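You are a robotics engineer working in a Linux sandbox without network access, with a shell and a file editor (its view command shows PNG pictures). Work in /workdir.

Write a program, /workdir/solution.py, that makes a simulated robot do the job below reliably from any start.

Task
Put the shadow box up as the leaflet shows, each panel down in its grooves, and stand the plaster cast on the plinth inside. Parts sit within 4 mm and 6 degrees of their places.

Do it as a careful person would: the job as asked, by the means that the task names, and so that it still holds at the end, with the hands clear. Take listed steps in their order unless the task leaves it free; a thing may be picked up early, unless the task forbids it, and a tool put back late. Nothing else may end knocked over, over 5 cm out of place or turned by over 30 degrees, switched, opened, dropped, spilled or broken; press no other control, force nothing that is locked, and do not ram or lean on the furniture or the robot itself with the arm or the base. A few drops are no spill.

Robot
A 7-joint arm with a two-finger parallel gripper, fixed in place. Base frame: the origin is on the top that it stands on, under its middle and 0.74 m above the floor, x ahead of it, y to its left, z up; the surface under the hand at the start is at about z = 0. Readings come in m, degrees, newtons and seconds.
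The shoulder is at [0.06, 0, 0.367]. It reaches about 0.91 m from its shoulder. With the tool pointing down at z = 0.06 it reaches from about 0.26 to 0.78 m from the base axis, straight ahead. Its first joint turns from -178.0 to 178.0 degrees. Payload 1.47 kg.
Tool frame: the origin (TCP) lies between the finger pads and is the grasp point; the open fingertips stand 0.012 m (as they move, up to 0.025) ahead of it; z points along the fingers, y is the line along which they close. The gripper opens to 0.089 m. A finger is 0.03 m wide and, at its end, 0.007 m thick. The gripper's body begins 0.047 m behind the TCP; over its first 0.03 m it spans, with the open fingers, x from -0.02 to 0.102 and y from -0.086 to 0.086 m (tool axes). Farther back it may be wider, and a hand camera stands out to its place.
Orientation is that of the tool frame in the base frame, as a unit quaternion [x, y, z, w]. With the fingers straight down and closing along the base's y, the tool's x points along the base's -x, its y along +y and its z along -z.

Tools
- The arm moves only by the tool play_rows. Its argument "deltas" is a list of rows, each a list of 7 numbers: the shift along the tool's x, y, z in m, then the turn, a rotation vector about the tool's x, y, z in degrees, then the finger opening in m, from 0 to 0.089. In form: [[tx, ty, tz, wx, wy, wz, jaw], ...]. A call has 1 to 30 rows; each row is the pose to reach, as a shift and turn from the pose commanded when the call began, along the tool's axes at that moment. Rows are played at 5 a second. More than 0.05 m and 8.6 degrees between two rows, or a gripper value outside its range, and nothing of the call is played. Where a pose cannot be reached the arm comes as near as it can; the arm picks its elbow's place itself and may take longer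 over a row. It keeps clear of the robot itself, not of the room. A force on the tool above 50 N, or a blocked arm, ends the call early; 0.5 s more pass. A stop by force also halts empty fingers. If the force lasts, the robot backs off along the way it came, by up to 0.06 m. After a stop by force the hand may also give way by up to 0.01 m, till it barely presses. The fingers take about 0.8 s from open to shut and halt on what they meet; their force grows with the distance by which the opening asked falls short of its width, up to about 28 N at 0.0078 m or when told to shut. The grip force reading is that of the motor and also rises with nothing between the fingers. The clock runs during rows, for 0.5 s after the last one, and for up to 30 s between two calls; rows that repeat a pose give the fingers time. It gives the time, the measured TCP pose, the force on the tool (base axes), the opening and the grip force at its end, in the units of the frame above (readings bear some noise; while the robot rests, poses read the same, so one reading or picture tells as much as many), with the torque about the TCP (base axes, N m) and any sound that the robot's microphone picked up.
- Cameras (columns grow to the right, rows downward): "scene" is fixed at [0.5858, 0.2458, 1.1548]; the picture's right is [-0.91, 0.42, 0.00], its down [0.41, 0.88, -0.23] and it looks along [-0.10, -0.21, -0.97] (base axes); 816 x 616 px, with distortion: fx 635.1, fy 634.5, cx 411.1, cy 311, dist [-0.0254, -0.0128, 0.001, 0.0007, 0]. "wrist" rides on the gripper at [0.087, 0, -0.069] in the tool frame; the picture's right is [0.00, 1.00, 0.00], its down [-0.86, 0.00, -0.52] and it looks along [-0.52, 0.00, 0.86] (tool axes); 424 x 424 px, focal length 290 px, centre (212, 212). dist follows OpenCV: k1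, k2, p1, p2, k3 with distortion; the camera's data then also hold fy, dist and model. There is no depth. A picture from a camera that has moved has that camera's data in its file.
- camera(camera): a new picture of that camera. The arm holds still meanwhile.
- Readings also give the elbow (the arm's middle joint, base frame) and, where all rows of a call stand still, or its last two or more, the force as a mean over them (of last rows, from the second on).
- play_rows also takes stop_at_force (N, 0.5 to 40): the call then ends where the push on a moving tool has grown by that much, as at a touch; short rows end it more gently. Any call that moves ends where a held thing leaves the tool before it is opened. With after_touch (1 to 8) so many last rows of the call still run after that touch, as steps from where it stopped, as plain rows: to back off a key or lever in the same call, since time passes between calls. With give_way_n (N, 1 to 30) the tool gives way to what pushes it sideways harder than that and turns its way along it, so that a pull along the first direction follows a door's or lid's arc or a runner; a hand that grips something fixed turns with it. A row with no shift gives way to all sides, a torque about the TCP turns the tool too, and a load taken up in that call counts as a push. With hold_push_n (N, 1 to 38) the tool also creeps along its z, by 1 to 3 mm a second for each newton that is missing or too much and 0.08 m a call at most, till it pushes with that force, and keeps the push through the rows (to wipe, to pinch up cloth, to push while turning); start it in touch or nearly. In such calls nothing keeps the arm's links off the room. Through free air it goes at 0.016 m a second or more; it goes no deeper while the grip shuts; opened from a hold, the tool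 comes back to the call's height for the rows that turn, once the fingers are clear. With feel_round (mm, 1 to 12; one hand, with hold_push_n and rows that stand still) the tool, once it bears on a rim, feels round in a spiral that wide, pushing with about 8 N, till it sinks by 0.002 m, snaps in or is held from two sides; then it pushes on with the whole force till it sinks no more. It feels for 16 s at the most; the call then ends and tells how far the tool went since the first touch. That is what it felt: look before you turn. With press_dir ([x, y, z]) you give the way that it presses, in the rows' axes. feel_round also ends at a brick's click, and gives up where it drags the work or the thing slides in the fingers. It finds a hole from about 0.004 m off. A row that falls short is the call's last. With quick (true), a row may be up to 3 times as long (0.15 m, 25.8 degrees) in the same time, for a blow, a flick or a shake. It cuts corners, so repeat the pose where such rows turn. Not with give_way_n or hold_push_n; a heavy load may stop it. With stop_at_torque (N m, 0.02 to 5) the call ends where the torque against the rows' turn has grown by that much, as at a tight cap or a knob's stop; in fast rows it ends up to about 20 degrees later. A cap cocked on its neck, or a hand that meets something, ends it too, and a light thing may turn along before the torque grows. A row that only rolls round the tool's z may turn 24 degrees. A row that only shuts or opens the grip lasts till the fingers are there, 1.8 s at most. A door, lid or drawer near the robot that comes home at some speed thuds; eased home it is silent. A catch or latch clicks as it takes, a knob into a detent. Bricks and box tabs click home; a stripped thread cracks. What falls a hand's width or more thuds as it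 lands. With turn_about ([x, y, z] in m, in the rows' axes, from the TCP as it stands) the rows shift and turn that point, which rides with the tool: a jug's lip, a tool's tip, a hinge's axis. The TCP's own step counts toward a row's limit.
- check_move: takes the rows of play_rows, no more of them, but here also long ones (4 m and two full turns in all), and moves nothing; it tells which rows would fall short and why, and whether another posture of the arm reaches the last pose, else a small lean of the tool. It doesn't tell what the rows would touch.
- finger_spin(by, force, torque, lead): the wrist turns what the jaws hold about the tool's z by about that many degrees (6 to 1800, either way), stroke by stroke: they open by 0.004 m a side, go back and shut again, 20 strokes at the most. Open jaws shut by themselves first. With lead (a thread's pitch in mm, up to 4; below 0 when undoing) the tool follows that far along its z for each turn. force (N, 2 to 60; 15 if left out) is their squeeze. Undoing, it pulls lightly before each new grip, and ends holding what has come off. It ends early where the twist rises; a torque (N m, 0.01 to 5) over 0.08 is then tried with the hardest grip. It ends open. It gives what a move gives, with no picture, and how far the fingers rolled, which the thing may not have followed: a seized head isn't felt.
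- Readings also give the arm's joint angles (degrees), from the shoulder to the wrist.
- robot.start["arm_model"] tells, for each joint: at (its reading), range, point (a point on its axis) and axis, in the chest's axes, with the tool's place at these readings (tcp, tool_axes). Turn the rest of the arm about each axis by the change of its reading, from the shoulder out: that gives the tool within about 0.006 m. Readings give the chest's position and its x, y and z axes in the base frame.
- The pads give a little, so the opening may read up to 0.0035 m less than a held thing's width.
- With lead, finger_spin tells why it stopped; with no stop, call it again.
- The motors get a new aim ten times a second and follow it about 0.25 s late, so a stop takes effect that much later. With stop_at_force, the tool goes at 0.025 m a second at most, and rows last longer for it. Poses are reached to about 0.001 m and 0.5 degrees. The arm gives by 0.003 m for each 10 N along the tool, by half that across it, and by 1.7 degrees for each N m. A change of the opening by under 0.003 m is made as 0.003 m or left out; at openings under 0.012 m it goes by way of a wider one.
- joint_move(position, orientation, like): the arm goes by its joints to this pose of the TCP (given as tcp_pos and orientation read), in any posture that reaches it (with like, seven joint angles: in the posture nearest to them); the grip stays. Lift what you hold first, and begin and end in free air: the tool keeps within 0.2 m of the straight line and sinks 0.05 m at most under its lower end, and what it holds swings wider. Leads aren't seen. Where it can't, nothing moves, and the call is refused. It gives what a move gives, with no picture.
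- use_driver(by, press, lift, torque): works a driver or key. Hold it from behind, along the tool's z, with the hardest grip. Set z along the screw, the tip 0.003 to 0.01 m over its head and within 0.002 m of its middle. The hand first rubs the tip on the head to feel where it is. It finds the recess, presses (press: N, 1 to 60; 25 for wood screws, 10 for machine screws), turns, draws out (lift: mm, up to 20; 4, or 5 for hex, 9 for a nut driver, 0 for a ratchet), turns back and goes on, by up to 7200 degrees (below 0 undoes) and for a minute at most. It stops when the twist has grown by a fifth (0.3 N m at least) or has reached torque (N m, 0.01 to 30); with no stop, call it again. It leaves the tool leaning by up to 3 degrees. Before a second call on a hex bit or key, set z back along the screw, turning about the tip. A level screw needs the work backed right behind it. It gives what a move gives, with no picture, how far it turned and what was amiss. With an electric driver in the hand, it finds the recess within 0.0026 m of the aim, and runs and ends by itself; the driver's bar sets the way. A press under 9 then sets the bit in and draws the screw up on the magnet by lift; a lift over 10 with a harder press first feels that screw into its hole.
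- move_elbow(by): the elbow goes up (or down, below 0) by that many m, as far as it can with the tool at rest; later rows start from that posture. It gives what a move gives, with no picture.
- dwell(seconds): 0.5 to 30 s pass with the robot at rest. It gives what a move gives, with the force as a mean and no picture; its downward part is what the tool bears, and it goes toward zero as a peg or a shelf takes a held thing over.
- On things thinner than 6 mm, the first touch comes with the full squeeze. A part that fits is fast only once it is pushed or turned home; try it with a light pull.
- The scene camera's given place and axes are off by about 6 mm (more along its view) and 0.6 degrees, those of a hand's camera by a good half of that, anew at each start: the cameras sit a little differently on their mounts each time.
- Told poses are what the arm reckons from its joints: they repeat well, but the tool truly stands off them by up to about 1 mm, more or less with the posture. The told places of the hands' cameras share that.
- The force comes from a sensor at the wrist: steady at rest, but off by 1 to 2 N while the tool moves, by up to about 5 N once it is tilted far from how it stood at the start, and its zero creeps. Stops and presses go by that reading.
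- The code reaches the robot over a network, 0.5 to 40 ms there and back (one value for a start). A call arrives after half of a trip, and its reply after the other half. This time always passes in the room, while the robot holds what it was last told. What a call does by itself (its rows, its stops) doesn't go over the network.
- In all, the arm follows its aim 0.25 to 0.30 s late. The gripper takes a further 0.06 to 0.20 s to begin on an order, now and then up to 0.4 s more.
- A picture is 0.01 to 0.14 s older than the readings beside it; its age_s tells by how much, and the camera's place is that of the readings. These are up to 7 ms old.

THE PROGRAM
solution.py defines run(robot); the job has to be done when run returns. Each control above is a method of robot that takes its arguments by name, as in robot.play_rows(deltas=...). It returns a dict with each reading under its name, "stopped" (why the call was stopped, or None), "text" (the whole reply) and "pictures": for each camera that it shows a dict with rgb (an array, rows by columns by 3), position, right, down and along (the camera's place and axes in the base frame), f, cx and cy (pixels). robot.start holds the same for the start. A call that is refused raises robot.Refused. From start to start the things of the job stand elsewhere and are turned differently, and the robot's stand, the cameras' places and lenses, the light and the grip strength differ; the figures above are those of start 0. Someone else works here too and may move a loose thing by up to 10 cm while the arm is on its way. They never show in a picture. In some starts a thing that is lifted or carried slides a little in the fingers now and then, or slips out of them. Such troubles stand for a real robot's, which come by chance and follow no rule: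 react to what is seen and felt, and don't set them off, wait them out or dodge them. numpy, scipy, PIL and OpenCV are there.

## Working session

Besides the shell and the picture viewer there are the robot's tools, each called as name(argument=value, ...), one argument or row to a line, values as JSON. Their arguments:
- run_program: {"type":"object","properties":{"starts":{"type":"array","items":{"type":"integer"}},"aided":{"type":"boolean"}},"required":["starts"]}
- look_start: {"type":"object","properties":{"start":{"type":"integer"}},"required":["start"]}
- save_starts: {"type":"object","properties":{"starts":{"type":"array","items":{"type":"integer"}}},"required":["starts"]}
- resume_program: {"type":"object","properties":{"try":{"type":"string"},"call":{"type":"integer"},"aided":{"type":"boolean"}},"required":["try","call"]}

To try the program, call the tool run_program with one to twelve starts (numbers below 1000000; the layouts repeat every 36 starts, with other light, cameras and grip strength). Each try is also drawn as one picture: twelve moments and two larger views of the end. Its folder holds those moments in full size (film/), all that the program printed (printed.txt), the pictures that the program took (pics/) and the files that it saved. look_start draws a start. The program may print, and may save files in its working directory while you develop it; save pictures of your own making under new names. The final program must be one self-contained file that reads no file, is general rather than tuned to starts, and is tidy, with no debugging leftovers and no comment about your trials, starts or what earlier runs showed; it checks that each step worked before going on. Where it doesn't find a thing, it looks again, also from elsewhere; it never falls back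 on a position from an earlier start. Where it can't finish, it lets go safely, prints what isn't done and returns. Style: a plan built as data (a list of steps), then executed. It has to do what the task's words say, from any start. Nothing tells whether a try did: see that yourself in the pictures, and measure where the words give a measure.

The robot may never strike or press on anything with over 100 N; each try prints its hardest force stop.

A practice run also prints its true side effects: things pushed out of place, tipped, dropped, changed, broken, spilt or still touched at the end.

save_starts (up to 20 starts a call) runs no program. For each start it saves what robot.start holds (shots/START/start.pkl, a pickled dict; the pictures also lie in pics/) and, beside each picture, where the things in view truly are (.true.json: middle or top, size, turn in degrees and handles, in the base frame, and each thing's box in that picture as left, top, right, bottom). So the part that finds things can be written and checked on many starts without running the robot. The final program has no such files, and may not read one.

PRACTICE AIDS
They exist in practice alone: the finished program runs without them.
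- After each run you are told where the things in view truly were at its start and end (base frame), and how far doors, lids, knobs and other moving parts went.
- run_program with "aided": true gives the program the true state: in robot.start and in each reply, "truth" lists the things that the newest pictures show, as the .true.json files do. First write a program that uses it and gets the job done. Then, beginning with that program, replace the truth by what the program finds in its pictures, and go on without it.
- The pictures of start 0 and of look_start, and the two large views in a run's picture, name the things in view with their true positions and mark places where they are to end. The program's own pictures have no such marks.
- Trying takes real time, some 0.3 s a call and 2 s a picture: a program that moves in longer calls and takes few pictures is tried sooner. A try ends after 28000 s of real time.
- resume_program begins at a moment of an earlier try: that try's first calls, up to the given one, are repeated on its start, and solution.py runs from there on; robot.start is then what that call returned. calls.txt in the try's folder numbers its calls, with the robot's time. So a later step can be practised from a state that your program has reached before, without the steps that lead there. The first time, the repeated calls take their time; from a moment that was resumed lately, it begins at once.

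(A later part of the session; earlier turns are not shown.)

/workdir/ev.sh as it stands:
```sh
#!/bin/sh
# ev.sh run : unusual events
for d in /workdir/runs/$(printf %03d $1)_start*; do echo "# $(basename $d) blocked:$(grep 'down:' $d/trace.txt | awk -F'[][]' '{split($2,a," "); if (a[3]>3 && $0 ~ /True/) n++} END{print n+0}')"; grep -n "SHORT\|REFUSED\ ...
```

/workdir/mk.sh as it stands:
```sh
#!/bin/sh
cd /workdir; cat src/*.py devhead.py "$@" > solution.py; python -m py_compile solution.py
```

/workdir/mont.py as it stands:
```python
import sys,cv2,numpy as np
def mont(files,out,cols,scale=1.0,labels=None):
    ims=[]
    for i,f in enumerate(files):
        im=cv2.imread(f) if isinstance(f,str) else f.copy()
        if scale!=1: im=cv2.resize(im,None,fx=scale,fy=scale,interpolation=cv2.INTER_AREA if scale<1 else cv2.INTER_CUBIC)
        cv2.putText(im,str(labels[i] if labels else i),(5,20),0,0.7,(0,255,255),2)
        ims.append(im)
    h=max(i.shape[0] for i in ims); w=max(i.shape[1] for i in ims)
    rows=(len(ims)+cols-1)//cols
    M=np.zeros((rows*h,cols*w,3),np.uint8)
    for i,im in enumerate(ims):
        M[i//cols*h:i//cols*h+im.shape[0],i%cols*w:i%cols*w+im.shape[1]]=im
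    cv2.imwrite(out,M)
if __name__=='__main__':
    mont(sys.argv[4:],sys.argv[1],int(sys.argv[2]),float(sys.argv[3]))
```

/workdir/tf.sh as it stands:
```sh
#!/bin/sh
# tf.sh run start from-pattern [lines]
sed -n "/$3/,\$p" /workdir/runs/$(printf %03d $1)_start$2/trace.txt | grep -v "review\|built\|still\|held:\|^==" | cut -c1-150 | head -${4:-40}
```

```bash
cd /workdir; cat src/70_job.py
```

```text
# ---------------------------------------------------------------- the job

CLEAR_HEIGHT = 0.23
MOST_WEIGHT = 3.0
SWEEP = -54, 80
NUDGES = (0, 0), (0, 0), (0, 0), (1, 0), (-1, 0), (0, 1), (0, -1), (2, 0), (-2, 0)


class Job:
    def __init__(self, robot):
        self.arm, self.bench = Arm(robot), Bench()
        self.planner = Planner(self.arm, self.bench)
        self.grip = self.in_hand = self.origin = None

    @property
    def held(self):
        return self.grip and self.grip.part

    # ---- moving

    def check_hold(self):
        lost = "left the tool" in (self.arm.state["stopped"] or "")
        if self.held and (lost or self.arm.opening < 0.8 * self.grip.hold.width - 1.7 * MM):
            trace("LOST", self.arm.state["text"])
            name, self.held.pose, self.grip = self.held.kind.name, None, None
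            raise Trouble(f"the {name} slipped out of the fingers")

    def went(self, stopped):
        self.check_hold()
        if stopped:
            raise Trouble(f"the arm was stopped: {stopped}")

    def move(self, target, speed=0.2):
        self.went(self.arm.glide(target, speed))

    def touch(self, target, force, speed=0.025):
        """Goes towards a pose till something is met; tells whether it was."""
        stopped = self.arm.glide(target, speed, stop_at_force=force)
        self.check_hold()
        return bool(stopped)

    def headroom(self, tool):
        """The shift up that takes the hand and what it holds clear over all things."""
        points = np.r_[hand_shape(0.089).corners, [0.04 * UP], apply(self.in_hand, self.held.kind.skin) if self.held else np.zeros((0, 3))]
        return max(0, CLEAR_HEIGHT - apply(tool, points)[:, 2].min()) * UP

    def aloft(self, tool):
        """The pose over this one from which the arm may swing, drawn in or out as its reach demands."""
        rise, outward = self.headroom(tool), unit(tool[:3, 3] * [1, 1, 0])
        _, pull = min((self.arm.kinematics.plan(pose(rise + pull * outward) @ tool, tool)[0] + 25 * abs(pull), abs(pull), pull)
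                      for pull in (0, -0.03, 0.03, -0.06, 0.06, -0.09, 0.1))[1:]
        return pose(rise + pull * outward) @ tool

    def unwind(self, end):
        for joints in self.arm.stages(end):
            tool = self.arm.kinematics.forward(np.radians(joints))[0]
            with contextlib.suppress(Refusal):
                self.went(self.arm.reach(pose(self.headroom(tool)) @ tool, joints))

    def travel(self, target, *later):
        """Up, across by the joints and down to a pose, in a posture that also reaches the later poses."""
        arm = self.arm
        start, end = self.aloft(arm.aim), self.aloft(target)
        if start[2, 3] > arm.aim[2, 3] + 0.01:
            stopped = arm.glide(start, 0.2)
            self.went(stopped if arm.aim[2, 3] < start[2, 3] - 0.03 else None)
        joints = arm.kinematics.posture(end, target, *later)
        if abs(joints - arm.joints)[[2, 4]].max() > 100:
            trace("unwind", arm.joints, joints)
            self.unwind(joints)
        try:
            self.went(arm.reach(end, joints))
        except Refusal:
            trace("REFUSED", end)
            poses = arm.line(end, target, *later)
            if arm.can_follow(poses):
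                self.went(arm.follow(poses))
            else:
                self.unwind(joints)
                self.went(arm.reach(end, joints))
        if not np.allclose(end, target):
            self.move(target)

    def carry(self, target, *later):
        """Takes the held part to a pose by the straight way, or else by the joints."""
        poses = self.planner.route(self.arm.line(target, *later), self.held, self.in_hand)
        if self.arm.can_follow([*poses, *later]):
            stopped = self.arm.follow(poses)
            self.check_hold()
            if not stopped:
                return
            trace("SHORT", self.arm.state["text"])
        trace("JOINTS")
        self.travel(target, *later)

    # ---- looking

    def look(self):
        view = self.arm.look()
        if self.held:
            self.held.pose = view.tool @ self.in_hand
        return view

    def look_round(self, azimuths, radius, height):
        """Views straight down from an arc about the robot."""
        self.arm.jaw = 0.089
        here = heading(self.arm.tool[:3, 3])
        self.move(self.aloft(shift(z=0.04) @ self.arm.aim))
        views = []
        for azimuth in sorted(azimuths, reverse=here > np.mean(azimuths)):
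            self.travel(turn("z", azimuth) @ hand_pose((radius, 0, height), 0, 35))
            views.append(self.look())
        return views

    def survey(self):
        """Finds the floor, learns from it how the camera truly sits, and then finds the rest."""
        bench, views = self.bench, []
        for azimuths, radius, height in (((-25, 0, 25), 0.42, 0.54), ((-50, -15, 15, 50), 0.38, 0.48)):
            views += self.look_round(azimuths, radius, height)
            bench.grey = np.median(np.concatenate([tint(view.image)[:280:4, ::4].reshape(-1, 3) for view in views]), 0)
            bench.find(Finder(views, bench.grey, bench.solids()), bench.floor, spots_near(np.zeros(2), 0.8))
            if bench.floor.pose is not None:
                break
        else:
            raise Trouble("the stage floor isn't to be seen")
        place, close = bench.floor.middle, []
        for yaw, lean, height in ((130, 0, 0.27), (45, 15, 0.25), (-45, 15, 0.25), (-130, 0, 0.27)):
            self.went(self.arm.swing(hand_pose((*place[:2], height), heading(place) + yaw, lean)))
            close.append(self.look())
        bench.calibrate(views + close)
        views = self.look_round(heading(place) + np.linspace(*SWEEP, 6), 0.47, 0.54)
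        bench.grey = np.median(np.concatenate([tint(view.image)[:280:4, ::4].reshape(-1, 3) for view in views]), 0)
        bench.take_stock(views + close)

    def search(self, kind):
        """Looks the table over again, first near the hand and then everywhere, till no part of this kind is missing."""
        bench, spot = self.bench, self.arm.tool[:3, 3]
        sweep = heading(bench.floor.middle) + np.array(SWEEP)
        azimuths = np.clip(heading(spot), *sweep + [20, -20]) + np.array([-20, 0, 20])
        bench.review(self.look_round(azimuths, np.clip(np.hypot(*spot[:2]) - 0.03, 0.42, 0.6), 0.46), spots_near(spot, 0.3))
        for count, radius, height in ((7, 0.42, 0.5), (8, 0.56, 0.45)):
            if any(part.kind is kind and part.pose is None for part in bench.parts):
                bench.review(self.look_round(np.linspace(*sweep, count), radius, height), spots_near(bench.floor.middle, 0.7))

    def measure(self, view, z_leeway):
        """Finds where the held part sits in the fingers; it may have slid. Tells whether it was made out well."""
        part = self.held
        result = fit([view], [part.solid], spread((2, 0.7, z_leeway), (0.5, 1.5, 0.5)), axes=view.tool)
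        trace("held", result, inv(view.tool) @ result.move @ view.tool)
        sagged = shift(z=-0.014) @ view.tool @ inv(self.grip.hold.on_part)
        starts = slides(view, part.kind.shape, sagged, spread((26, 0.6, 26), (0.4, 8 if part.kind is CAST else 4, 0.5)))
        other = max((fit([view], [(part.kind.shape, start)], spread((2, 0.7, 3), (0.5, 1.5, 0.5)), axes=view.tool) for start in starts),
                    key=lambda way: way.score)
        trace("slid", other, inv(view.tool) @ other.pose @ inv(self.in_hand), round(other.score), round(result.score))
        doubt = max(3, 0.15 * result.score) if apart(other.pose, result.pose, 5, 4) > 1 else 0
        result = other if other.score > result.score + doubt else result
        part.pose, self.in_hand = result.pose, inv(view.tool) @ result.pose
        return result.share > 0.5

    def sight(self, view, step):
        """Where the floor stands as this view shows it, judged by all that is built on it."""
        bench = self.bench
        built = [bench.floor, *bench.built()]
        solids, others = [thing.solid for thing in built], bench.solids(*built)
        result = fit([view], solids, spread((1.5, 1.5, 0.05), (0.02, 0.02, 0.4)), others)
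        trace("built", result, inv(bench.floor.pose) @ result.pose)
        if result.share < 0.5:
            wider = fit([view], solids, spread((8, 8, 0.05), (0.02, 0.02, 3)), others)
            trace("WIDER", wider, inv(bench.floor.pose) @ wider.pose)
            if wider.share > result.share + 0.15:
                bench.move_floor(wider.pose)
                return wider.pose
        if step.kind is CAST:
            plinth = next(part for part in built if part.kind is PLINTH)
            found = fit([view], [(PLINTH.shape, result.move @ plinth.pose)], spread((0.6, 0.6, 0.01), (0.01, 0.01, 0.01)),
                        bench.solids(plinth), axes=result.pose, wide=False)
            trace("plinth", found, untwist(inv(result.pose) @ found.move @ result.pose)[:2] / MM)
            return found.move @ result.pose if found.sought > 20 else result.pose
        return result.pose

    # ---- taking parts

    def refine(self, part, view, leeway, ways=(np.eye(4),)):
        """Fits a loose part to all its views, with a new one; if it isn't there, it counts as missing."""
        part.views = part.views + [view]
        result = self.bench.identify(part, part.views, leeway, ways)
        trace("pick", result, inv(part.pose) @ result.pose)
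        if result.share < 0.35:
            part.pose = None
            raise Trouble(f"the {part.kind.name} isn't where it was")
        part.pose = result.pose

    def confirm(self, part, view, tolerance=0.006):
        """Checks with a new view that a part still lies where it was just seen."""
        axes = upright(part.middle, heading(part.pose[:3, 0]))
        result = fit([view], [part.solid], spread((5, 5, 0.3), (0.3, 0.3, 1.5)), self.bench.solids(part), axes)
        trace("still", result, inv(part.pose) @ result.pose)
        if result.sought > 30 and (result.share < 0.3 or np.linalg.norm(apply(result.move, part.middle) - part.middle) > tolerance):
            part.pose = None
            self.move(approach(self.arm.aim, 0.05))
            raise Trouble(f"the {part.kind.name} has been moved")

    def candidates(self, step):
        """The loose parts that would do for a step; one that has gone astray comes first, as it may be in the way."""
        parts = [part for part in self.bench.parts if part.kind is step.kind and not part.step and part.pose is not None]
        return [part for part in parts if part.astray] or parts

    def close_in(self, step):
        """Brings the hand over a part for a step and has a close look; gives the grip, if there is any."""
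        grip = self.planner.choose(step, self.candidates(step))
        for _ in range(4):
            if grip is None:
                break
            self.arm.jaw = min(0.089, grip.opening + 0.02)
            over = approach(grip.tool(), 0.11)
            self.planner.failed.append(grip.tool())
            self.travel(over, grip.tool())
            self.planner.failed.pop()
            part, before, view = grip.part, grip.part.pose, self.look()
            self.confirm(part, view, 0.02)
            self.refine(part, view, spread((5, 5, 2), (2, 2, 5)), part.kind.twins[:4 if tilt(part.pose) < 40 else 1])
            cost, grip = self.planner.rate(part, grip.hold, self.bench.obstacles(part))
            if apart(before, part.pose, 15, 15) > 1 or not np.isfinite(cost):
                grip = self.planner.choose(step, self.candidates(step))
            if grip and grip.part is part and apart(over, approach(grip.tool(), 0.11), 30, 20) < 1:
                self.move(approach(grip.tool(), 0.11))
                return grip
        return None

    def pick(self, grip):
        """Takes a part after a second, closer look and lifts it a little."""
        arm, part, hold = self.arm, grip.part, grip.hold
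        arm.jaw = grip.opening
        self.went(arm.follow([approach(grip.tool(), 0.065), approach(grip.tool(), hold.clear)]))
        view = self.look()
        self.confirm(part, view)
        self.refine(part, view, spread((2, 2, 2), (1, 1, 1)))
        tool, part.views = grip.tool(), []
        self.planner.failed.append(tool)
        self.move(approach(tool, hold.clear))
        tare = arm.state["force"][2]
        if self.touch(tool, 7) and np.linalg.norm(arm.tool[:3, 3] - tool[:3, 3]) > 4 * MM:
            trace("met", untwist(inv(arm.tool) @ tool)[:3] / MM, arm.state["force"])
            self.withdraw(grip.opening)
            raise Trouble(f"the fingers met something on their way to the {part.kind.name}")
        if part.kind in (RAIL, ROOF):
            self.confirm(part, self.look())
        arm.set_jaw(0)
        trace("grip", arm.opening, arm.state["force"])
        if not hold.width - 3.5 * MM < arm.opening < hold.span + 3.5 * MM or arm.opening < 2 * MM:
            self.withdraw(grip.opening)
            part.pose = None
            raise Trouble(f"the fingers missed the {part.kind.name}")
        part.astray = True
        slip = untwist(inv(arm.tool) @ squared(part) @ hold.way_in) * [1, 0, 1, 0, 1, 0]
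        self.grip, self.in_hand, self.origin = grip, twist(slip) @ inv(hold.on_part), squared(part)
        if hold.span > hold.width:
            self.move(part.pose @ hold.raised, 0.05)
        self.move(shift(z=0.03) @ arm.aim, 0.04)
        trace("lift", arm.opening, tare - arm.state["force"][2])
        if arm.opening > hold.width + 3.5 * MM or tare - arm.state["force"][2] > MOST_WEIGHT:
            self.touch(shift(z=-0.03) @ arm.aim, 5)
            part.pose = None
            self.withdraw(grip.opening)
            raise Trouble(f"something else came up with the {part.kind.name}")
        self.planner.failed.pop()

    def drag(self, part):
        """Draws a part out of a tight spot with the fingertips on top of it."""
        arm, (tool, way) = self.arm, self.planner.clearing(part)
        trace("drag", tool, way / MM)
        arm.jaw = 0
        self.travel(approach(tool, 0.1), tool)
        view, before = self.look(), part.middle
        self.confirm(part, view, 0.02)
        self.refine(part, view, spread((4, 4, 2), (2, 2, 4)))
        tool = pose((part.middle - before) * [1, 1, 0]) @ tool
        self.move(approach(shift(z=0.01) @ tool, 0.065))
        self.touch(shift(z=0.01) @ tool, 5)
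        if self.touch(shift(z=-0.01) @ tool, 4, 0.015):
            arm.glide(pose(way) @ arm.aim, 0.025, hold_push_n=4, press_dir=(-arm.aim[2, :3]).tolist())
        part.pose, part.views = pose((arm.tool[:3, 3] - tool[:3, 3]) * [1, 1, 0]) @ part.pose, []
        self.move(shift(z=0.01) @ arm.aim)
        self.move(approach(arm.aim, 0.1))
        self.refine(part, self.look(), spread((6, 6, 2), (2, 2, 8)))

    # ---- putting parts down

    def withdraw(self, opening):
        """Opens the jaws and draws the hand back."""
        self.grip, start = None, self.arm.aim
        self.arm.set_jaw(opening)
        stopped = self.arm.follow([start @ shift(z=-0.015 * i) for i in range(1, 5)] + [approach(start, 0.09)])
        self.went(stopped if np.linalg.norm(self.arm.tool[:3, 3] - start[:3, 3]) < 0.055 else None)

    def set_down(self, tool):
        """Carries the held part to where the tool has this pose and lowers it till it rests."""
        self.carry(shift(z=0.06) @ tool, tool)
        self.touch(shift(z=-0.02) @ tool, 5)
        self.held.pose = self.arm.tool @ self.in_hand
        trace("set down", untwist(inv(self.arm.tool) @ tool)[:3] / MM)

    def put_back(self):
        """Returns a post to where it was taken from; any other part is set down on a free place."""
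        part, opening, place = self.held, self.grip.opening, self.origin
        if part.kind not in POSTS:
            place = self.planner.berth(part, settled(part.kind, np.eye(4)), opening, [[inv(self.in_hand)]])
        self.set_down(place @ inv(self.in_hand))
        self.withdraw(opening)

    def shift_grip(self, stance, hold):
        """Stands the held panel on the table and moves the opened jaws along it to another hold."""
        arm, part, gap = self.arm, self.held, 6 * MM
        place = self.planner.berth(part, settled(part.kind, stance), 0.016, [[inv(self.in_hand)], [hold.on_part]])
        self.set_down(place @ inv(self.in_hand))
        self.grip, part.pose = None, place
        arm.set_jaw(hold.width + 2 * gap)
        tool, top = place @ hold.on_part, apply(place, part.kind.skin)[:, 2].max()
        yaw = heading(tool[:3, 1]) + 90
        self.move(hand_pose((*arm.aim[:2, 3], top - 0.02), yaw), 0.04)
        self.move(hand_pose(tool[:3, 3], yaw), 0.06)
        self.move(tool, 0.04)
        arm.set_jaw(0)
        self.grip, self.in_hand = Grip(part, hold, part.kind.gap), inv(hold.on_part)
        trace("shifted", arm.opening)
        self.move(shift(z=0.03) @ arm.aim, 0.04)

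    def regrip_panel(self):
        """Brings the jaws to the usual hold on a panel's top edge, by way of a corner if they are on a side."""
        tool, end = inv(self.in_hand), self.held.kind.skin[:, 0].max()
        side, facing = np.sign(tool[0, 3]), -np.sign(tool[1, 1])
        if tool[2, 2] > -0.45 or tool[2, 3] < -0.04:
            corner = hand_pose((side * (end - 0.02), 0, -0.02), 90 - 90 * facing, -45 * side * facing)
            self.shift_grip(turn("y", -90 * side), Hold(corner, 4, 0, direct=False))
        self.shift_grip(np.eye(4), next(hold for hold in self.held.kind.holds if hold.on_part[1, 1] * facing < 0))

    def lay_aside(self, step):
        """Lays the held part down where it can be taken with a hold that brings it into its place."""
        part, opening = self.held, self.grip.opening
        stance = settled(part.kind, hand_pose((0, 0, 0), 0) @ inv(self.grip.hold.on_part))
        later = [hold.on_part for hold in part.kind.holds if hold.direct and (stance @ hold.on_part)[2, 2] < -0.6
                 and apply(stance @ hold.on_part, hand_shape(opening).corners)[:, 2].min() > MM
                 and np.isfinite(self.planner.goal(step, part, inv(hold.on_part), opening)[0])]
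        place = self.planner.berth(part, stance, opening, [[self.grip.hold.on_part], later[:3] or [self.grip.hold.on_part]])
        self.set_down(place @ inv(self.in_hand))
        self.withdraw(opening)

    def seat(self, step):
        """Lowers the held part into its place by sight and touch, lets go and checks how it sits."""
        kind, arm, bench, part = step.kind, self.arm, self.bench, self.held
        foot = np.array([0, 0, kind.skin[:, 2].min()])
        z_leeway, place = 0.5 if kind is CAST else 2, None
        for attempt, (dx, dy) in enumerate(NUDGES):
            go = self.carry if place is None else lambda target, _: self.move(target, 0.08)
            if place is None:
                _, place = self.planner.goal(step, part, self.in_hand, self.grip.opening)
            aside = pose(-0.04 * unit(place[:3, 3] * [1, 1, 0])) if kind in PANELS else np.eye(4)
            go(shift(z=kind.entry + 0.038) @ bench.floor.pose @ aside @ place @ inv(self.in_hand), bench.floor.pose @ place @ inv(self.in_hand))
            view = self.look()
            well_seen = self.measure(view, z_leeway)
            if kind in PANELS:
                slide = untwist(self.in_hand @ self.grip.hold.on_part)
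                if (abs(slide) > spread((20, 5, 7), (3, 5, 3))).any() or not well_seen or attempt == 3:
                    trace("SLID", well_seen, self.in_hand @ self.grip.hold.on_part)
                    self.in_hand, place = shift(x=np.clip(slide[0], -0.015, 0.015) * well_seen) @ inv(self.grip.hold.on_part), None
                    self.regrip_panel()
                    continue
            floor = self.sight(view, step)
            goal = floor @ place @ shift(dx * MM, dy * MM)
            home = goal @ inv(self.in_hand)
            self.move(shift(z=kind.entry + 0.025) @ home, 0.08)
            for height, force, speed in ((kind.entry + 0.006, 5, 0.025), (max(-0.002, kind.entry - 0.008), 4, 0.01), (-0.008, 6, 0.025)):
                blocked = self.touch(shift(z=height) @ home, force, speed)
                miss = apply(arm.tool @ self.in_hand, foot) - apply(goal, foot)
                trace("down", miss / MM, arm.state["force"], blocked)
                if blocked:
                    break
            if miss[2] < 0.4 * kind.entry + 0.5 * MM:
                part.pose = floor @ place
                self.withdraw(self.grip.opening)
                if miss[2] > 2 * MM and kind not in (PLINTH, CAST) and arm.tool[2, 2] < -0.99:
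                    self.press_home(part, miss[2])
                return self.check(part)
            z_leeway = 2
            if abs(miss[2] - kind.entry) < 0.008 and kind is not CAST:
                self.in_hand = inv(arm.tool) @ shift(z=kind.entry + 0.3 * MM - miss[2]) @ arm.tool @ self.in_hand
                z_leeway = 0.1
            self.move(shift(z=max(0.02, kind.entry + 0.025 - miss[2])) @ arm.aim, 0.05)
        raise Trouble(f"the {kind.name} doesn't go into its place")

    def press_home(self, part, proud):
        """Presses a part that stopped short down with a fingertip, and feels whether it is home then."""
        arm = self.arm
        top = apply(part.pose, [0, 0, part.kind.skin[:, 2].max()])
        tool = pose(top, arm.aim[:3, :3]) @ shift(y=3 * MM, z=-fingertip(0))
        self.move(shift(z=proud + 0.025) @ pose((*arm.aim[:2, 3], tool[2, 3]), tool[:3, :3]))
        arm.set_jaw(0)
        self.move(shift(z=proud + 0.01) @ tool)
        self.touch(shift(z=-0.008) @ tool, 10)
        proud = arm.tool[2, 3] - tool[2, 3]
        trace("press", proud / MM)
        self.move(shift(z=0.025) @ arm.aim)
        arm.jaw = 0.05
        self.move(shift(z=0.04) @ arm.aim)
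        if proud > 2.5 * MM:
            part.pose = shift(z=proud) @ part.pose
            raise Trouble(f"the {part.kind.name} sticks above its place")

    def check(self, part):
        """Notes whether a part that has just been put in is seen to sit in its place; a post's grooves show only from above."""
        self.refine(part, self.look(), spread((1, 1, 1), (0.5, 0.5, 1)), part.kind.twins[:4 if part.kind in POSTS else 1])
        if part.kind not in POSTS or self.arm.tool[2, 2] < -0.8:
            self.bench.judge(part)

    # ---- the plan

    def tackle(self, step):
        """Does the next thing that a step needs."""
        if self.held and self.held.kind in PANELS:
            self.regrip_panel()
        elif self.held:
            return self.put_back()
        elif any(part.kind is step.kind and part.pose is None for part in self.bench.parts):
            return self.search(step.kind)
        else:
            grip = self.close_in(step)
            if grip is None:
                return self.drag(self.candidates(step)[0])
            if self.bench.judge(grip.part):
                return None
            self.pick(grip)
            if not grip.hold.direct:
                if step.kind not in PANELS:
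                    return self.lay_aside(step)
                self.regrip_panel()
        self.seat(step)

    def work(self):
        """Carries out the plan; a step that didn't work out is tried again."""
        tries = dict.fromkeys(PLAN, 0)
        while self.bench.undone():
            step = self.bench.undone()[0]
            tries[step] += 1
            if tries[step] > 12:
                raise Trouble(f"the {step.name} couldn't be fitted")
            print("==", step.name)
            try:
                self.tackle(step)
            except Trouble as trouble:
                print(f"{step.name}: {trouble}")

    def stand_clear(self):
        """Puts back what is still held and raises the hand."""
        try:
            if self.held:
                self.put_back()
            self.move(self.aloft(shift(z=0.04) @ self.arm.aim))
        except Trouble as trouble:
            print(f"while letting go: {trouble}")


def run(robot):
    job = Job(robot)
    try:
        job.survey()
        job.work()
    except Trouble as trouble:
        print(f"stopped: {trouble}")
    job.stand_clear()
    for step in job.bench.undone():
        print(f"not done: {step.name}")
```

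```bash
cd /workdir; ./mk.sh; tail -3 solution.py; cat sm.py; cat dev.py | head -60
```

```text
_JOB=[None]; _ji=Job.__init__
def _j(self,robot): _ji(self,robot); _JOB[0]=self
Job.__init__=_j
import cv2,glob,sys,numpy as np
ims=[]
for f in sorted(glob.glob('runs/%s/s*_review.png'%sys.argv[1])):
    im=cv2.imread(f); im=cv2.resize(im[60:616,60:760],None,fx=0.55,fy=0.55,interpolation=cv2.INTER_AREA); cv2.putText(im,f[9:-4],(5,15),0,0.5,(0,255,255),1); ims.append(im)
while len(ims)%4: ims.append(0*ims[0])
cv2.imwrite('tmp/m.png',np.vstack([np.hstack(ims[i:i+4]) for i in range(0,len(ims),4)]))
import glob,pickle,sys,os
exec(''.join(open(f).read() for f in sorted(glob.glob('/workdir/src/*.py'))))
from mont import mont
np.set_printoptions(precision=2,suppress=True,linewidth=160)
def load(f,me,o=0.089):
    return View(pickle.load(open(f,'rb'))['pictures']['wrist'],o,me)
def show(T): 
    return '(%.2f %.2f %.2f | yaw %.2f tilt %.2f)'%(*(T[:3,3]*1000),heading(T[:3,0]),tilt(T))
def overlay(view,items,scale=2,others=(),crop=None,gamma=0.7):
    im=(255*(np.clip(view.image,0,255)[...,::-1]/255.)**gamma).astype(np.uint8)
    im=cv2.resize(im,None,fx=scale,fy=scale,interpolation=cv2.INTER_CUBIC)
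    for sh,T in items:
        e=Edges(view,sh,T,[o for o in others if o[1] is not T],4.0)
        if not len(e.points): continue
        pk,m=e.match(np.zeros(len(e.points)),0.6)
        for p,mm in zip(e.pixels,m):
            cv2.circle(im,tuple(np.rint(((p+0.5)*scale-0.5)*8).astype(int)),6,(0,255,0) if mm>0.4 else (0,0,255),-1,cv2.LINE_AA,3)
    if crop is not None:
        x0,y0,x1,y1=[int(c*scale) for c in crop]; im=im[y0:y1,x0:x1]
    return im
def edge_report(views,shape,T,others=(),width=1.5):
    """mean miss per edge, in mm, along the outward directions of the shape frame"""
    out={}
    for v in views:
        e=Edges(v,shape,T,others,5.0)
        if not len(e.points): continue
        off,J=e.linearise(np.eye(4),T); pk,m=e.match(off,width)
        for i in range(len(m)):
            if m[i]>0.3: out.setdefault(e.ids[i],[]).append((J[i,:3],pk[i]-off[i],e.local[i]))
    return out
def fit_dims(make,x0,views,T,leeway,others=(),widths=(2.5,1.5,1,0.7,0.6),sig=3.0):
    """make(x)->shape ; Gauss-Newton on dims (mm) and pose"""
    x=np.array(x0,float)
    for w in widths:
      for it in range(3):
        rows=[];ys=[];ws=[]
        sh=make(x); alts=[make(x+0.002*np.eye(len(x))[k]) for k in range(len(x))]
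        for v in views:
            e=Edges(v,sh,T,others,max(4,round(3*w)))
            if not len(e.points): continue
            eye=apply(inv(T),v.camera[:3,3]); P=sh.edges(eye)[0]
            off,J=e.linearise(np.eye(4),T); pk,m=e.match(off,w)
            cols=[]
            for a in alts:
                Q=a.edges(eye)[0]; idx=cKDTree(Q).query(apply(inv(T),e.points))[1]; d=(Q[idx]-apply(inv(T),e.points))/0.002
                d[np.linalg.norm(d,axis=1)>0.003]=0
                cols.append((J[:,:3]*d).sum(1))
            rows.append(np.c_[J[:,:6],np.array(cols).T]); ys.append(pk-off); ws.append(m*e.weights/0.5)
        A=np.concatenate(rows);y=np.concatenate(ys);W=np.concatenate(ws)
        H=A.T@(A*W[:,None])+np.diag(np.r_[leeway,np.full(len(x),sig)]**-2.)
        s=np.linalg.solve(H,A.T@(W*y)); T=T@twist(s); x=x+s[6:]
    return x,T,np.sqrt(np.diag(np.linalg.inv(H)))[6:]
U=spread((1,1,1),(1,1,1))
def loadv(f,me=None):
    d=pickle.load(open(f,'rb')); return View(d['pictures']['wrist'],d['opening'],d['me'] if me is None else me)
def trace(*a): pass
KN={k.name:k for k in (FLOOR,CORNER_POST,END_POST,PLINTH,CAST,BACK_PANEL,RED_PANEL,WHITE_PANEL,RAIL,ROOF,STAND,RACK,HOLDER,LEAFLET)}
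def V(run,n,me=None):
    run="%03d_*"%run if isinstance(run,int) else "%03d_start%d"%run
    f=glob.glob(f'/workdir/runs/{run}/v{n:03d}.pkl')[0]
```

run_program(
  starts=[221,222,223,227,228],
  aided=true,
)

```text
start 221: the program ran to its end; ended at 493 s after 305 calls; force stops 0; side effects: none; picture: runs/040_start221/film.png
truly, at the start (base frame, m): stage floor middle [0.383, -0.239, 0.014], turned -172.0 degrees; corner post middle [0.451, -0.616, 0.099], turned 94.0 degrees; corner post middle [0.321, -0.624, 0.099], turned 94.0 degrees; end post middle [0.386, -0.62, 0.099], turned 94.0 degrees; end post middle [0.256, -0.628, 0.099], turned 94.0 degrees; back panel middle [0.32, 0.151, 0.083], turned 179.0 degrees; side panel middle [0.318, 0.061, 0.083], turned 179.0 degrees; side panel middle [0.316, -0.029, 0.083], turned 179.0 degrees; tie rail middle [0.347, -0.56, 0.011], turned -176.0 degrees; tie rail middle [0.208, -0.641, 0.011], turned 98.0 degrees; roof shade middle [0.319, -0.429, 0.017], turned -176.0 degrees; turning plinth middle [0.523, -0.026, 0.015], turned -78.0 degrees; plaster cast middle [0.44, 0.066, 0.052], turned 124.0 degrees; parts board middle [0.358, 0.062, 0.014], turned 89.0 degrees
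truly, at the end (base frame, m): stage floor middle [0.383, -0.239, 0.014], turned -172.0 degrees; corner post middle [0.285, -0.327, 0.096], turned 99.0 degrees; corner post middle [0.503, -0.294, 0.096], turned -172.0 degrees; end post middle [0.264, -0.184, 0.096], turned 9.0 degrees; end post middle [0.481, -0.151, 0.096], turned 9.0 degrees; back panel middle [0.395, -0.31, 0.093], turned 9.0 degrees; side panel middle [0.492, -0.222, 0.093], turned 98.0 degrees; side panel middle [0.275, -0.256, 0.093], turned -82.0 degrees; tie rail middle [0.493, -0.223, 0.173], turned 98.0 degrees; tie rail middle [0.275, -0.256, 0.173], turned -82.0 degrees; roof shade middle [0.392, -0.294, 0.181], turned -172.0 degrees; turning plinth middle [0.381, -0.227, 0.029], turned -118.0 degrees; plaster cast middle [0.382, -0.227, 0.08], turned -17.0 degrees; parts board middle [0.325, -0.519, 0.011], turned 94.0 degrees
left tie rail: the tie rail has been moved

start 222: the program ran to its end; ended at 503 s after 302 calls; force stops 0; side effects: none; picture: runs/040_start222/film.png
truly, at the start (base frame, m): stage floor middle [0.368, -0.227, 0.014], turned -23.0 degrees; corner post middle [0.492, -0.634, 0.099], turned 90.0 degrees; corner post middle [0.362, -0.634, 0.099], turned 90.0 degrees; end post middle [0.427, -0.634, 0.099], turned 90.0 degrees; end post middle [0.297, -0.633, 0.099], turned 90.0 degrees; back panel middle [0.33, 0.151, 0.083], turned 179.0 degrees; side panel middle [0.329, 0.061, 0.083], turned 179.0 degrees; side panel middle [0.328, -0.029, 0.083], turned 179.0 degrees; tie rail middle [0.363, -0.573, 0.011], turned 165.0 degrees; tie rail middle [0.392, -0.516, 0.011], turned 180.0 degrees; roof shade middle [0.373,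 -0.44, 0.017], turned 180.0 degrees; turning plinth middle [0.456, -0.029, 0.017], turned -143.0 degrees; plaster cast middle [0.501, 0.117, 0.052], turned -31.0 degrees; parts board middle [0.369, 0.063, 0.014], turned 89.0 degrees
truly, at the end (base frame, m): stage floor middle [0.368, -0.227, 0.014], turned -23.0 degrees; corner post middle [0.497, -0.204, 0.096], turned -113.0 degrees; corner post middle [0.294, -0.118, 0.096], turned -23.0 degrees; end post middle [0.44, -0.337, 0.096], turned 157.0 degrees; end post middle [0.238, -0.25, 0.096], turned 157.0 degrees; side panel middle [0.266, -0.183, 0.093], turned 67.0 degrees; tie rail middle [0.47, -0.271, 0.173], turned 67.0 degrees; tie rail middle [0.267, -0.185, 0.173], turned -113.0 degrees; roof shade middle [0.39, -0.176, 0.181], turned -23.0 degrees; turning plinth middle [0.363, -0.238, 0.029], turned -17.0 degrees; plaster cast middle [0.363, -0.238, 0.08], turned -54.0 degrees; parts board middle [0.369, 0.063, 0.014], turned 89.0 degrees

start 223: the program ran to its end; ended at 473 s after 291 calls; force stops 0; side effects: none; picture: runs/040_start223/film.png
truly, at the start (base frame, m): stage floor middle [0.422, -0.228, 0.014], turned -67.0 degrees; corner post middle [0.47, -0.644, 0.099], turned 97.0 degrees; corner post middle [0.341, -0.659, 0.099], turned 97.0 degrees; end post middle [0.406, -0.652, 0.099], turned 97.0 degrees; end post middle [0.277, -0.667, 0.099], turned 97.0 degrees; back panel middle [0.315, 0.158, 0.083], turned 180.0 degrees; side panel middle [0.315, 0.068, 0.083], turned 180.0 degrees; side panel middle [0.315, -0.022, 0.083], turned 180.0 degrees; tie rail middle [0.387, -0.598, 0.011], turned 20.0 degrees; tie rail middle [0.357, -0.538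, 0.011], turned -173.0 degrees; roof shade middle [0.328, -0.465, 0.017], turned -173.0 degrees; turning plinth middle [0.519, 0.059, 0.016], turned -29.0 degrees; plaster cast middle [0.49, 0.179, 0.052], turned -123.0 degrees; parts board middle [0.355, 0.07, 0.014], turned 90.0 degrees
truly, at the end (base frame, m): stage floor middle [0.422, -0.228, 0.014], turned -67.0 degrees; corner post middle [0.531, -0.301, 0.096], turned -158.0 degrees; corner post middle [0.445, -0.099, 0.096], turned -67.0 degrees; end post middle [0.399, -0.358, 0.096], turned 113.0 degrees; end post middle [0.312, -0.156, 0.096], turned 113.0 degrees; back panel middle [0.488, -0.2, 0.093], turned 113.0 degrees; side panel middle [0.378, -0.127, 0.093], turned -157.0 degrees; side panel middle [0.465, -0.329, 0.093], turned -157.0 degrees; tie rail middle [0.465, -0.329, 0.173], turned 23.0 degrees; tie rail middle [0.379, -0.127, 0.173], turned -157.0 degrees; roof shade middle [0.474, -0.206, 0.181], turned -67.0 degrees; turning plinth middle [0.411, -0.233, 0.029], turned -77.0 degrees; plaster cast middle [0.412, -0.233, 0.08], turned 168.0 degrees

start 227: the program ran to its end; ended at 449 s after 278 calls; force stops 0; side effects: none; picture: runs/040_start227/film.png
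truly, at the start (base frame, m): stage floor middle [0.449, 0.089, 0.014], turned -123.0 degrees; corner post middle [0.806, -0.102, 0.099], turned 140.0 degrees; corner post middle [0.722, -0.201, 0.099], turned 140.0 degrees; end post middle [0.764, -0.152, 0.099], turned 140.0 degrees; end post middle [0.681, -0.251, 0.099], turned 140.0 degrees; back panel middle [0.135, 0.348, 0.083], turned -142.0 degrees; side panel middle [0.191, 0.278, 0.083], turned -142.0 degrees; side panel middle [0.247, 0.207, 0.083], turned -142.0 degrees; tie rail middle [0.713, -0.099, 0.011], turned 41.0 degrees; tie rail middle [0.58, -0.167, 0.011], turned 44.0 degrees; roof shade middle [0.58, -0.069, 0.017], turned -130.0 degrees; turning plinth middle [0.399, 0.305, 0.017], turned 57.0 degrees; plaster cast middle [0.273, 0.34, 0.052], turned -56.0 degrees; parts board middle [0.221, 0.304, 0.014], turned 128.0 degrees
truly, at the end (base frame, m): stage floor middle [0.449, 0.089, 0.014], turned -123.0 degrees; corner post middle [0.45, -0.043, 0.096], turned 147.0 degrees; corner post middle [0.569, 0.142, 0.096], turned -123.0 degrees; end post middle [0.329, 0.035, 0.096], turned 57.0 degrees; end post middle [0.448, 0.22, 0.096], turned 57.0 degrees; back panel middle [0.51, 0.05, 0.093], turned 57.0 degrees; side panel middle [0.509, 0.181, 0.093], turned 147.0 degrees; tie rail middle [0.509, 0.181, 0.173], turned -33.0 degrees; tie rail middle [0.39, -0.003, 0.173], turned -33.0 degrees; roof shade middle [0.497, 0.058, 0.181], turned -123.0 degrees; turning plinth middle [0.439, 0.095, 0.029], turned -144.0 degrees; plaster cast middle [0.439, 0.095, 0.08], turned -67.0 degrees; parts board middle [0.649, -0.127, 0.011], turned 140.0 degrees

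start 228: the program ran to its end; ended at 445 s after 281 calls; force stops 0; side effects: none; picture: runs/040_start228/film.png
truly, at the start (base frame, m): stage floor middle [0.392, -0.165, 0.014], turned -92.0 degrees; corner post middle [0.484, -0.593, 0.099], turned 91.0 degrees; corner post middle [0.354, -0.596, 0.099], turned 91.0 degrees; end post middle [0.419, -0.594, 0.099], turned 91.0 degrees; end post middle [0.289, -0.597, 0.099], turned 91.0 degrees; back panel middle [0.315, 0.208, 0.083], turned 180.0 degrees; side panel middle [0.315, 0.118, 0.083], turned 180.0 degrees; side panel middle [0.315, 0.028, 0.083], turned 180.0 degrees; tie rail middle [0.383, -0.533, 0.011], turned -179.0 degrees; tie rail middle [0.203, -0.556, 0.01], turned 60.0 degrees; roof shade middle [0.36, -0.401, 0.017], turned -179.0 degrees; turning plinth middle [0.525, 0.091, 0.015], turned -53.0 degrees; plaster cast middle [0.467, 0.184, 0.052], turned 169.0 degrees; parts board middle [0.355, 0.12, 0.014], turned 90.0 degrees
truly, at the end (base frame, m): stage floor middle [0.392, -0.165, 0.014], turned -92.0 degrees; corner post middle [0.46, -0.277, 0.096], turned 178.0 degrees; corner post middle [0.469, -0.057, 0.096], turned -92.0 degrees; end post middle [0.325, -0.052, 0.096], turned 88.0 degrees; end post middle [0.316, -0.272, 0.096], turned 87.0 degrees; back panel middle [0.464, -0.167, 0.093], turned 88.0 degrees; side panel middle [0.398, -0.055, 0.093], turned 178.0 degrees; side panel middle [0.389, -0.274, 0.093], turned 178.0 degrees; tie rail middle [0.397, -0.055, 0.173], turned 178.0 degrees; tie rail middle [0.388, -0.274, 0.173], turned -3.0 degrees; roof shade middle [0.448, -0.167, 0.181], turned -92.0 degrees; turning plinth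 middle [0.381, -0.164, 0.029], turned -85.0 degrees; plaster cast middle [0.381, -0.165, 0.08], turned 77.0 degrees
```

```bash
cd /workdir; ./ev.sh 40; grep -h "press" runs/040*/trace.txt; grep -h "down:" runs/040_start221/trace.txt | cut -c1-110
```

```text
# 040_start221 blocked:0
1:  t1 v-1 unwind: [ -98.7   56.2  118.8  128.1  -46.7   88.2 -142.3] [-31.11 -46.36   0.2
185:left tie rail: the tie rail has been moved
# 040_start222 blocked:4
# 040_start223 blocked:3
# 040_start227 blocked:0
# 040_start228 blocked:1
  t311 v40 press: -0.8518
  t500 v66 press: -1.2509
  t102 v15 down: [ 0.4   0.72 19.5 ] [-0.2, 0.2, -0.7] False
  t104 v15 down: [0.13 0.01 5.7 ] [-0.3, -0.1, -0.8] False
  t106 v15 down: [-0.07 -0.19 -0.2 ] [-0.3, -0.3, -0.1] True
  t131 v19 down: [ 0.03  0.3  19.81] [-0.2, 0.8, -1.4] False
  t133 v19 down: [-0.17  0.3   6.31] [-0.2, 0.7, -1.3] False
  t134 v19 down: [-0.33  0.1  -0.29] [-0.7, 0.7, -0.1] True
  t169 v24 down: [-0.05 -0.62 20.01] [-0.3, 0.2, -0.7] False
  t171 v24 down: [-0.26 -0.05  5.61] [-0.6, 0.1, -0.8] False
  t172 v24 down: [ 0.08 -0.83 -0.19] [-0.2, 0.2, 0.3] True
  t200 v28 down: [ 0.35 -1.23 19.99] [-0.4, -0.5, -0.3] False
  t203 v28 down: [-0.25 -1.03  5.99] [-0.4, -0.3, -0.4] False
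  t204 v28 down: [ 0.83 -1.11 -0.41] [-0.2, -0.5, 0.0] True
  t232 v32 down: [-0.03 -0.28 15.34] [-0.3, 0.2, -0.8] False
  t234 v32 down: [0.19 0.56 1.14] [-0.1, 0.4, -0.9] False
  t235 v32 down: [ 0.17  0.12 -0.36] [-0.4, 0.4, -0.3] True
  t263 v36 down: [ 0.09  0.09 12.06] [-0.4, 0.4, -1.0] False
  t265 v36 down: [ 0.69 -0.41  0.26] [-0.3, 0.2, -0.5] True
  t294 v40 down: [  0.15   0.86 155.72] [-0.3, 0.4, -0.9] False
  t296 v40 down: [ -0.05  -0.04 141.62] [-0.4, 0.3, -0.9] False
  t303 v40 down: [ 0.29 -0.02  2.01] [-0.2, 0.7, 0.4] True
  t336 v44 down: [  0.43  -0.15 156.29] [-0.1, 0.6, -0.6] False
  t338 v44 down: [ -0.07   0.05 141.59] [-0.2, 0.6, -0.7] False
  t346 v44 down: [ 0.63 -0.15  0.19] [-0.6, 0.8, 0.8] True
  t371 v48 down: [  0.4   -0.07 155.57] [0.1, 0.6, -0.6] False
  t373 v48 down: [  0.3    0.53 141.77] [-0.3, 0.8, -0.7] False
  t379 v48 down: [-0.36 -0.05 -0.32] [0.0, 0.2, 0.4] True
  t423 v58 down: [ 0.17  0.04 26.18] [-0.1, 0.5, -0.6] False
  t425 v58 down: [ 0.21 -0.2  12.08] [-0.1, 0.4, -0.9] False
  t426 v58 down: [ 0.75  0.04 -0.72] [-0.1, 0.5, -0.4] True
  t454 v63 down: [ 0.01 -0.23 26.44] [0.0, 0.5, -1.0] False
  t456 v63 down: [ 0.21 -0.63 11.84] [0.0, 0.4, -0.8] False
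  t458 v63 down: [-0.14 -1.08 -0.91] [-0.2, 0.6, -0.3] True
  t486 v68 down: [ 0.23 -0.11 16.4 ] [0.0, 0.4, -0.8] False
  t488 v68 down: [ 0.32 -0.16  2.2 ] [0.0, 0.4, -1.0] False
  t489 v68 down: [ 0.86 -0.76 -0.65] [-0.4, 0.4, -1.0] True
```

View /workdir/runs/040_start222/film.png

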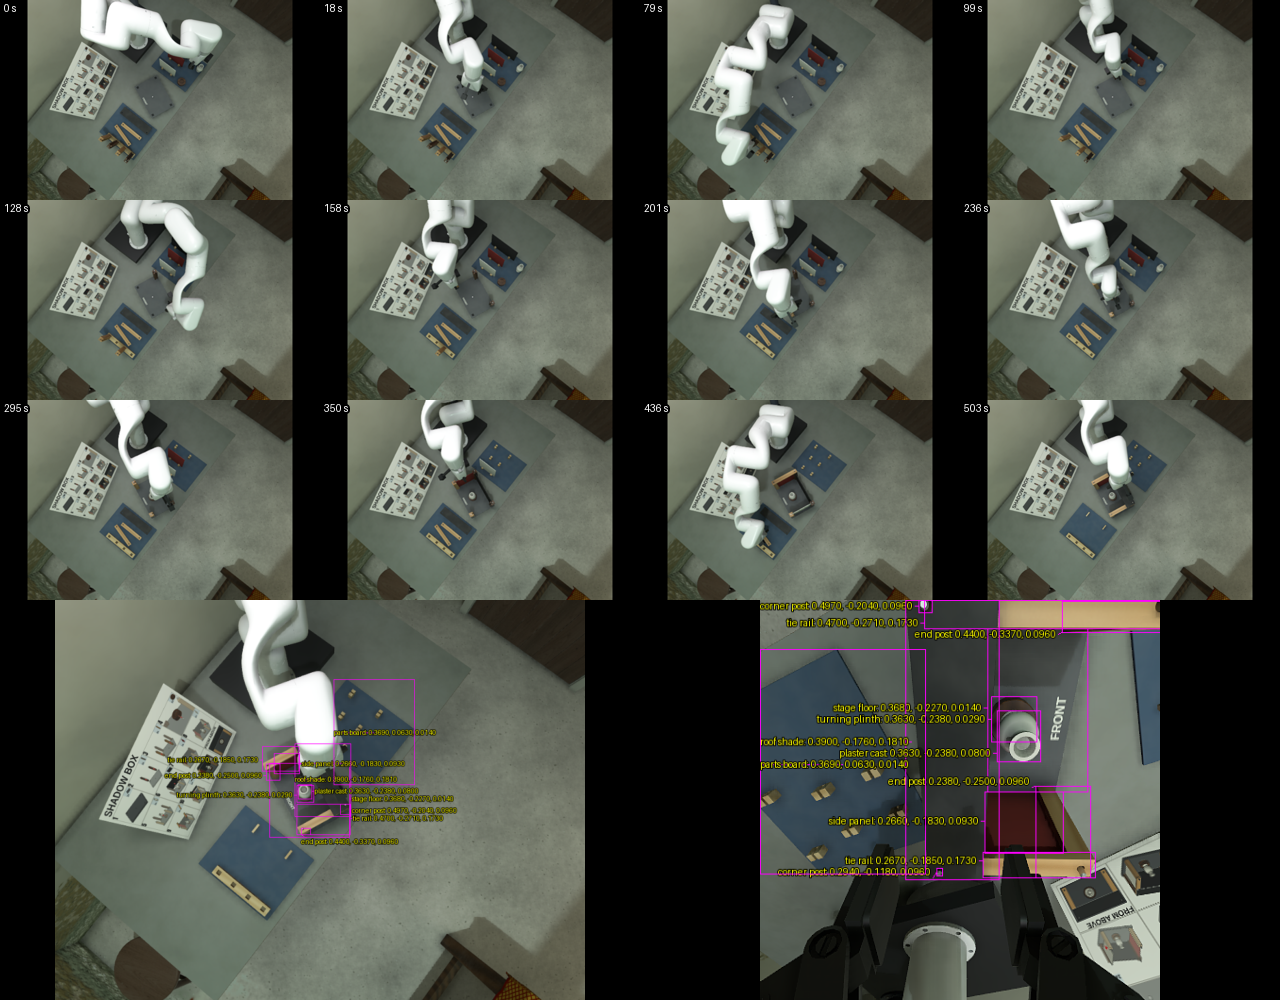

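```bash
cd /workdir; for s in 222 223 228; do echo $s; grep -v "review\|still\|find\|fit:" runs/040_start$s/trace.txt | awk -F'[][]' '/^==/{h=$0} {split($2,a," "); if ($0 ~ /down:/ && a[3]>3 && $0 ~ /True/) print h, $0}'; done; ./tf.sh 40 222 "== back right post" 50
```

```text
222
== plinth   t227 v32 down: [ 0.42 -0.09  7.92] [-0.3, 0.5, -0.4] True
== plinth   t234 v33 down: [0.06 0.13 8.14] [-0.8, 0.6, 0.3] True
== left tie rail   t410 v55 down: [ 0.38 -0.2  19.43] [0.2, 0.6, 0.4] True
== roof shade   t491 v66 down: [ 0.11 -0.23  4.35] [-0.4, 0.3, 0.2] True
223
== plinth   t216 v31 down: [-0.06 -0.18  7.93] [-0.5, -0.1, -0.6] True
== back panel   t284 v40 down: [  1.39  -0.01 149.95] [-0.2, 0.4, 0.8] True
== back panel   t293 v41 down: [  1.34  -0.08 149.93] [-0.1, 0.1, 0.2] True
228
== right tie rail   t402 v57 down: [ 1.36 -0.41  9.02] [-0.3, 0.2, 0.6] True
  t100 v16 choose: 3.4258 [ 0. 0. -20. 110.4 -110.4 29.58] 0.0400 True
  t106 v17 pick: share 0.72 sup 52 [-0.5 -0.27 -1.41 -0.06 -1.29 -1.17]
  t108 v18 pick: share 0.73 sup 120 [-0.06 0.35 -2.29 0.08 0.1 -0.58]
  t114 v18 grip: 0.0241 [-0.1, -0.3, 0.5]
  t115 v18 lift: 0.0241 0.4000
  t123 v19 TRUTH: corner post [ 0.7  -0.37 -0.56] 0
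  t123 v19 slid: share 0.72 sup 142 [ 0.29 -0.47 -0.97 -0.53 0.35 0.3 ] 45 45
  t126 v19 down: [-0.13  0.28 20.3 ] [0.1, 0.6, -0.6] False
  t128 v19 down: [0.17 0.08 6.  ] [-0.1, 0.1, -0.4] False
  t129 v19 down: [ 0.32  0.35 -0.8 ] [-0.6, 0.7, 0.9] True
  t132 v20 pick: share 0.73 sup 53 [-1.27 0.46 -0.49 0.14 -0.36 0.27]
  t132 v20 choose: 0.0010 [ 0. 0. -20. 180. 0. 0.] 0.0400 True
  t140 v21 pick: share 0.88 sup 115 [ 0.99 -1.02 0.15 -0.15 -0.13 90.53]
  t140 v21 choose: 0.0015 [ 0. 0. -20. 127.28 127.28 0. ] 0.0400 True
  t145 v22 pick: share 0.85 sup 197 [-0.01 0.34 -0.63 0.01 -0.04 0. ]
  t148 v23 pick: share 0.72 sup 319 [ 0.14 0.22 -0.49 0.27 -0.09 -0.73]
  t153 v23 grip: 0.0241 [-0.4, 0.5, -0.1]
  t154 v23 lift: 0.0241 0.7000
  t158 v24 TRUTH: end post [ 0.42 -0.15  0.84] 0
  t158 v24 slid: share 0.55 sup 145 [ 6.68 1.27 -3.71 -0.46 2.21 -0.74] 22 39
  t162 v24 down: [ 0.56  0.29 20.24] [-0.4, 0.7, 0.1] False
  t164 v24 down: [0.02 0.43 6.24] [-0.1, 0.0, -0.3] False
  t165 v24 down: [-0.02  0.17  0.34] [-0.9, 0.5, 0.9] True
  t168 v25 pick: share 0.88 sup 89 [ 0.44 0.04 0.89 0.22 -0.07 -0.01]
  t168 v25 choose: 0.6533 [ 0. 0. -20. 120.95 -120.95 12.71] 0.0400 True
  t173 v26 pick: share 0.88 sup 71 [ 1.06 -0.38 0.16 0.45 -0.24 89. ]
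  t173 v26 choose: 0.5995 [ 0. 0. -20. -0. -168. -0.] 0.0400 True
  t176 v27 pick: share 0.69 sup 155 [ 0.58 0.64 -1.32 0.02 0.05 0.04]
  t181 v27 grip: 0.0241 [-0.1, 0.8, 0.2]
  t183 v27 lift: 0.0241 0.8000
  t186 v28 TRUTH: end post [0.04 0.66 0.6 ] 0
  t186 v28 slid: share 0.49 sup 132 [ 8.64 1.72 -4.22 -1.16 5.03 0.06] 12 31
  t189 v28 down: [ 0.13  0.99 19.26] [-0.6, 0.3, -0.3] False
  t191 v28 down: [0.33 1.09 5.96] [-0.4, 0.1, -0.5] False
  t192 v28 down: [ 0.3   0.4  -0.04] [1.0, 0.7, 0.4] True
  t196 v29 pick: share 0.83 sup 75 [-0.37 0.47 0.22 0.04 -0.07 0.23]
  t196 v29 choose: 3.2759 [ 0. 0. 2. 46.59 -173.87 -0. ] 0.0740 True
  t206 v30 pick: share 0.68 sup 160 [ 0.47 -0.47 -0.06 0.36 1.51 -0.08]
  t208 v31 pick: share 0.63 sup 326 [-0.4 0.01 -0.69 0.12 -2. -0.01]
  t213 v31 grip: 0.0576 [-0.3, 0.8, 0.4]
  t215 v31 lift: 0.0576 0.7000
  t222 v32 TRUTH: turning plinth [0.24 0.54 0.32] 0
  t222 v32 slid: share 0.63 sup 160 [-0.1 -0.28 -0.64 0.16 -0.04 -0.94] 37 36
  t225 v32 down: [ 0.22  0.31 15.02] [-0.4, 0.0, -0.6] False
  t227 v32 down: [ 0.42 -0.09  7.92] [-0.3, 0.5, -0.4] True
  t229 v33 TRUTH: turning plinth [0.9  1.22 2.21] 0
  t229 v33 slid: share 0.63 sup 161 [-0.06 0.03 1.45 0.04 -0.08 -0.7 ] 37 12
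  t233 v33 down: [ 0.36 -0.07 15.54] [0.1, 0.2, -0.2] False
  t234 v33 down: [0.06 0.13 8.14] [-0.8, 0.6, 0.3] True
  t236 v34 TRUTH: turning plinth [1.02 0.62 1.54] 0
```

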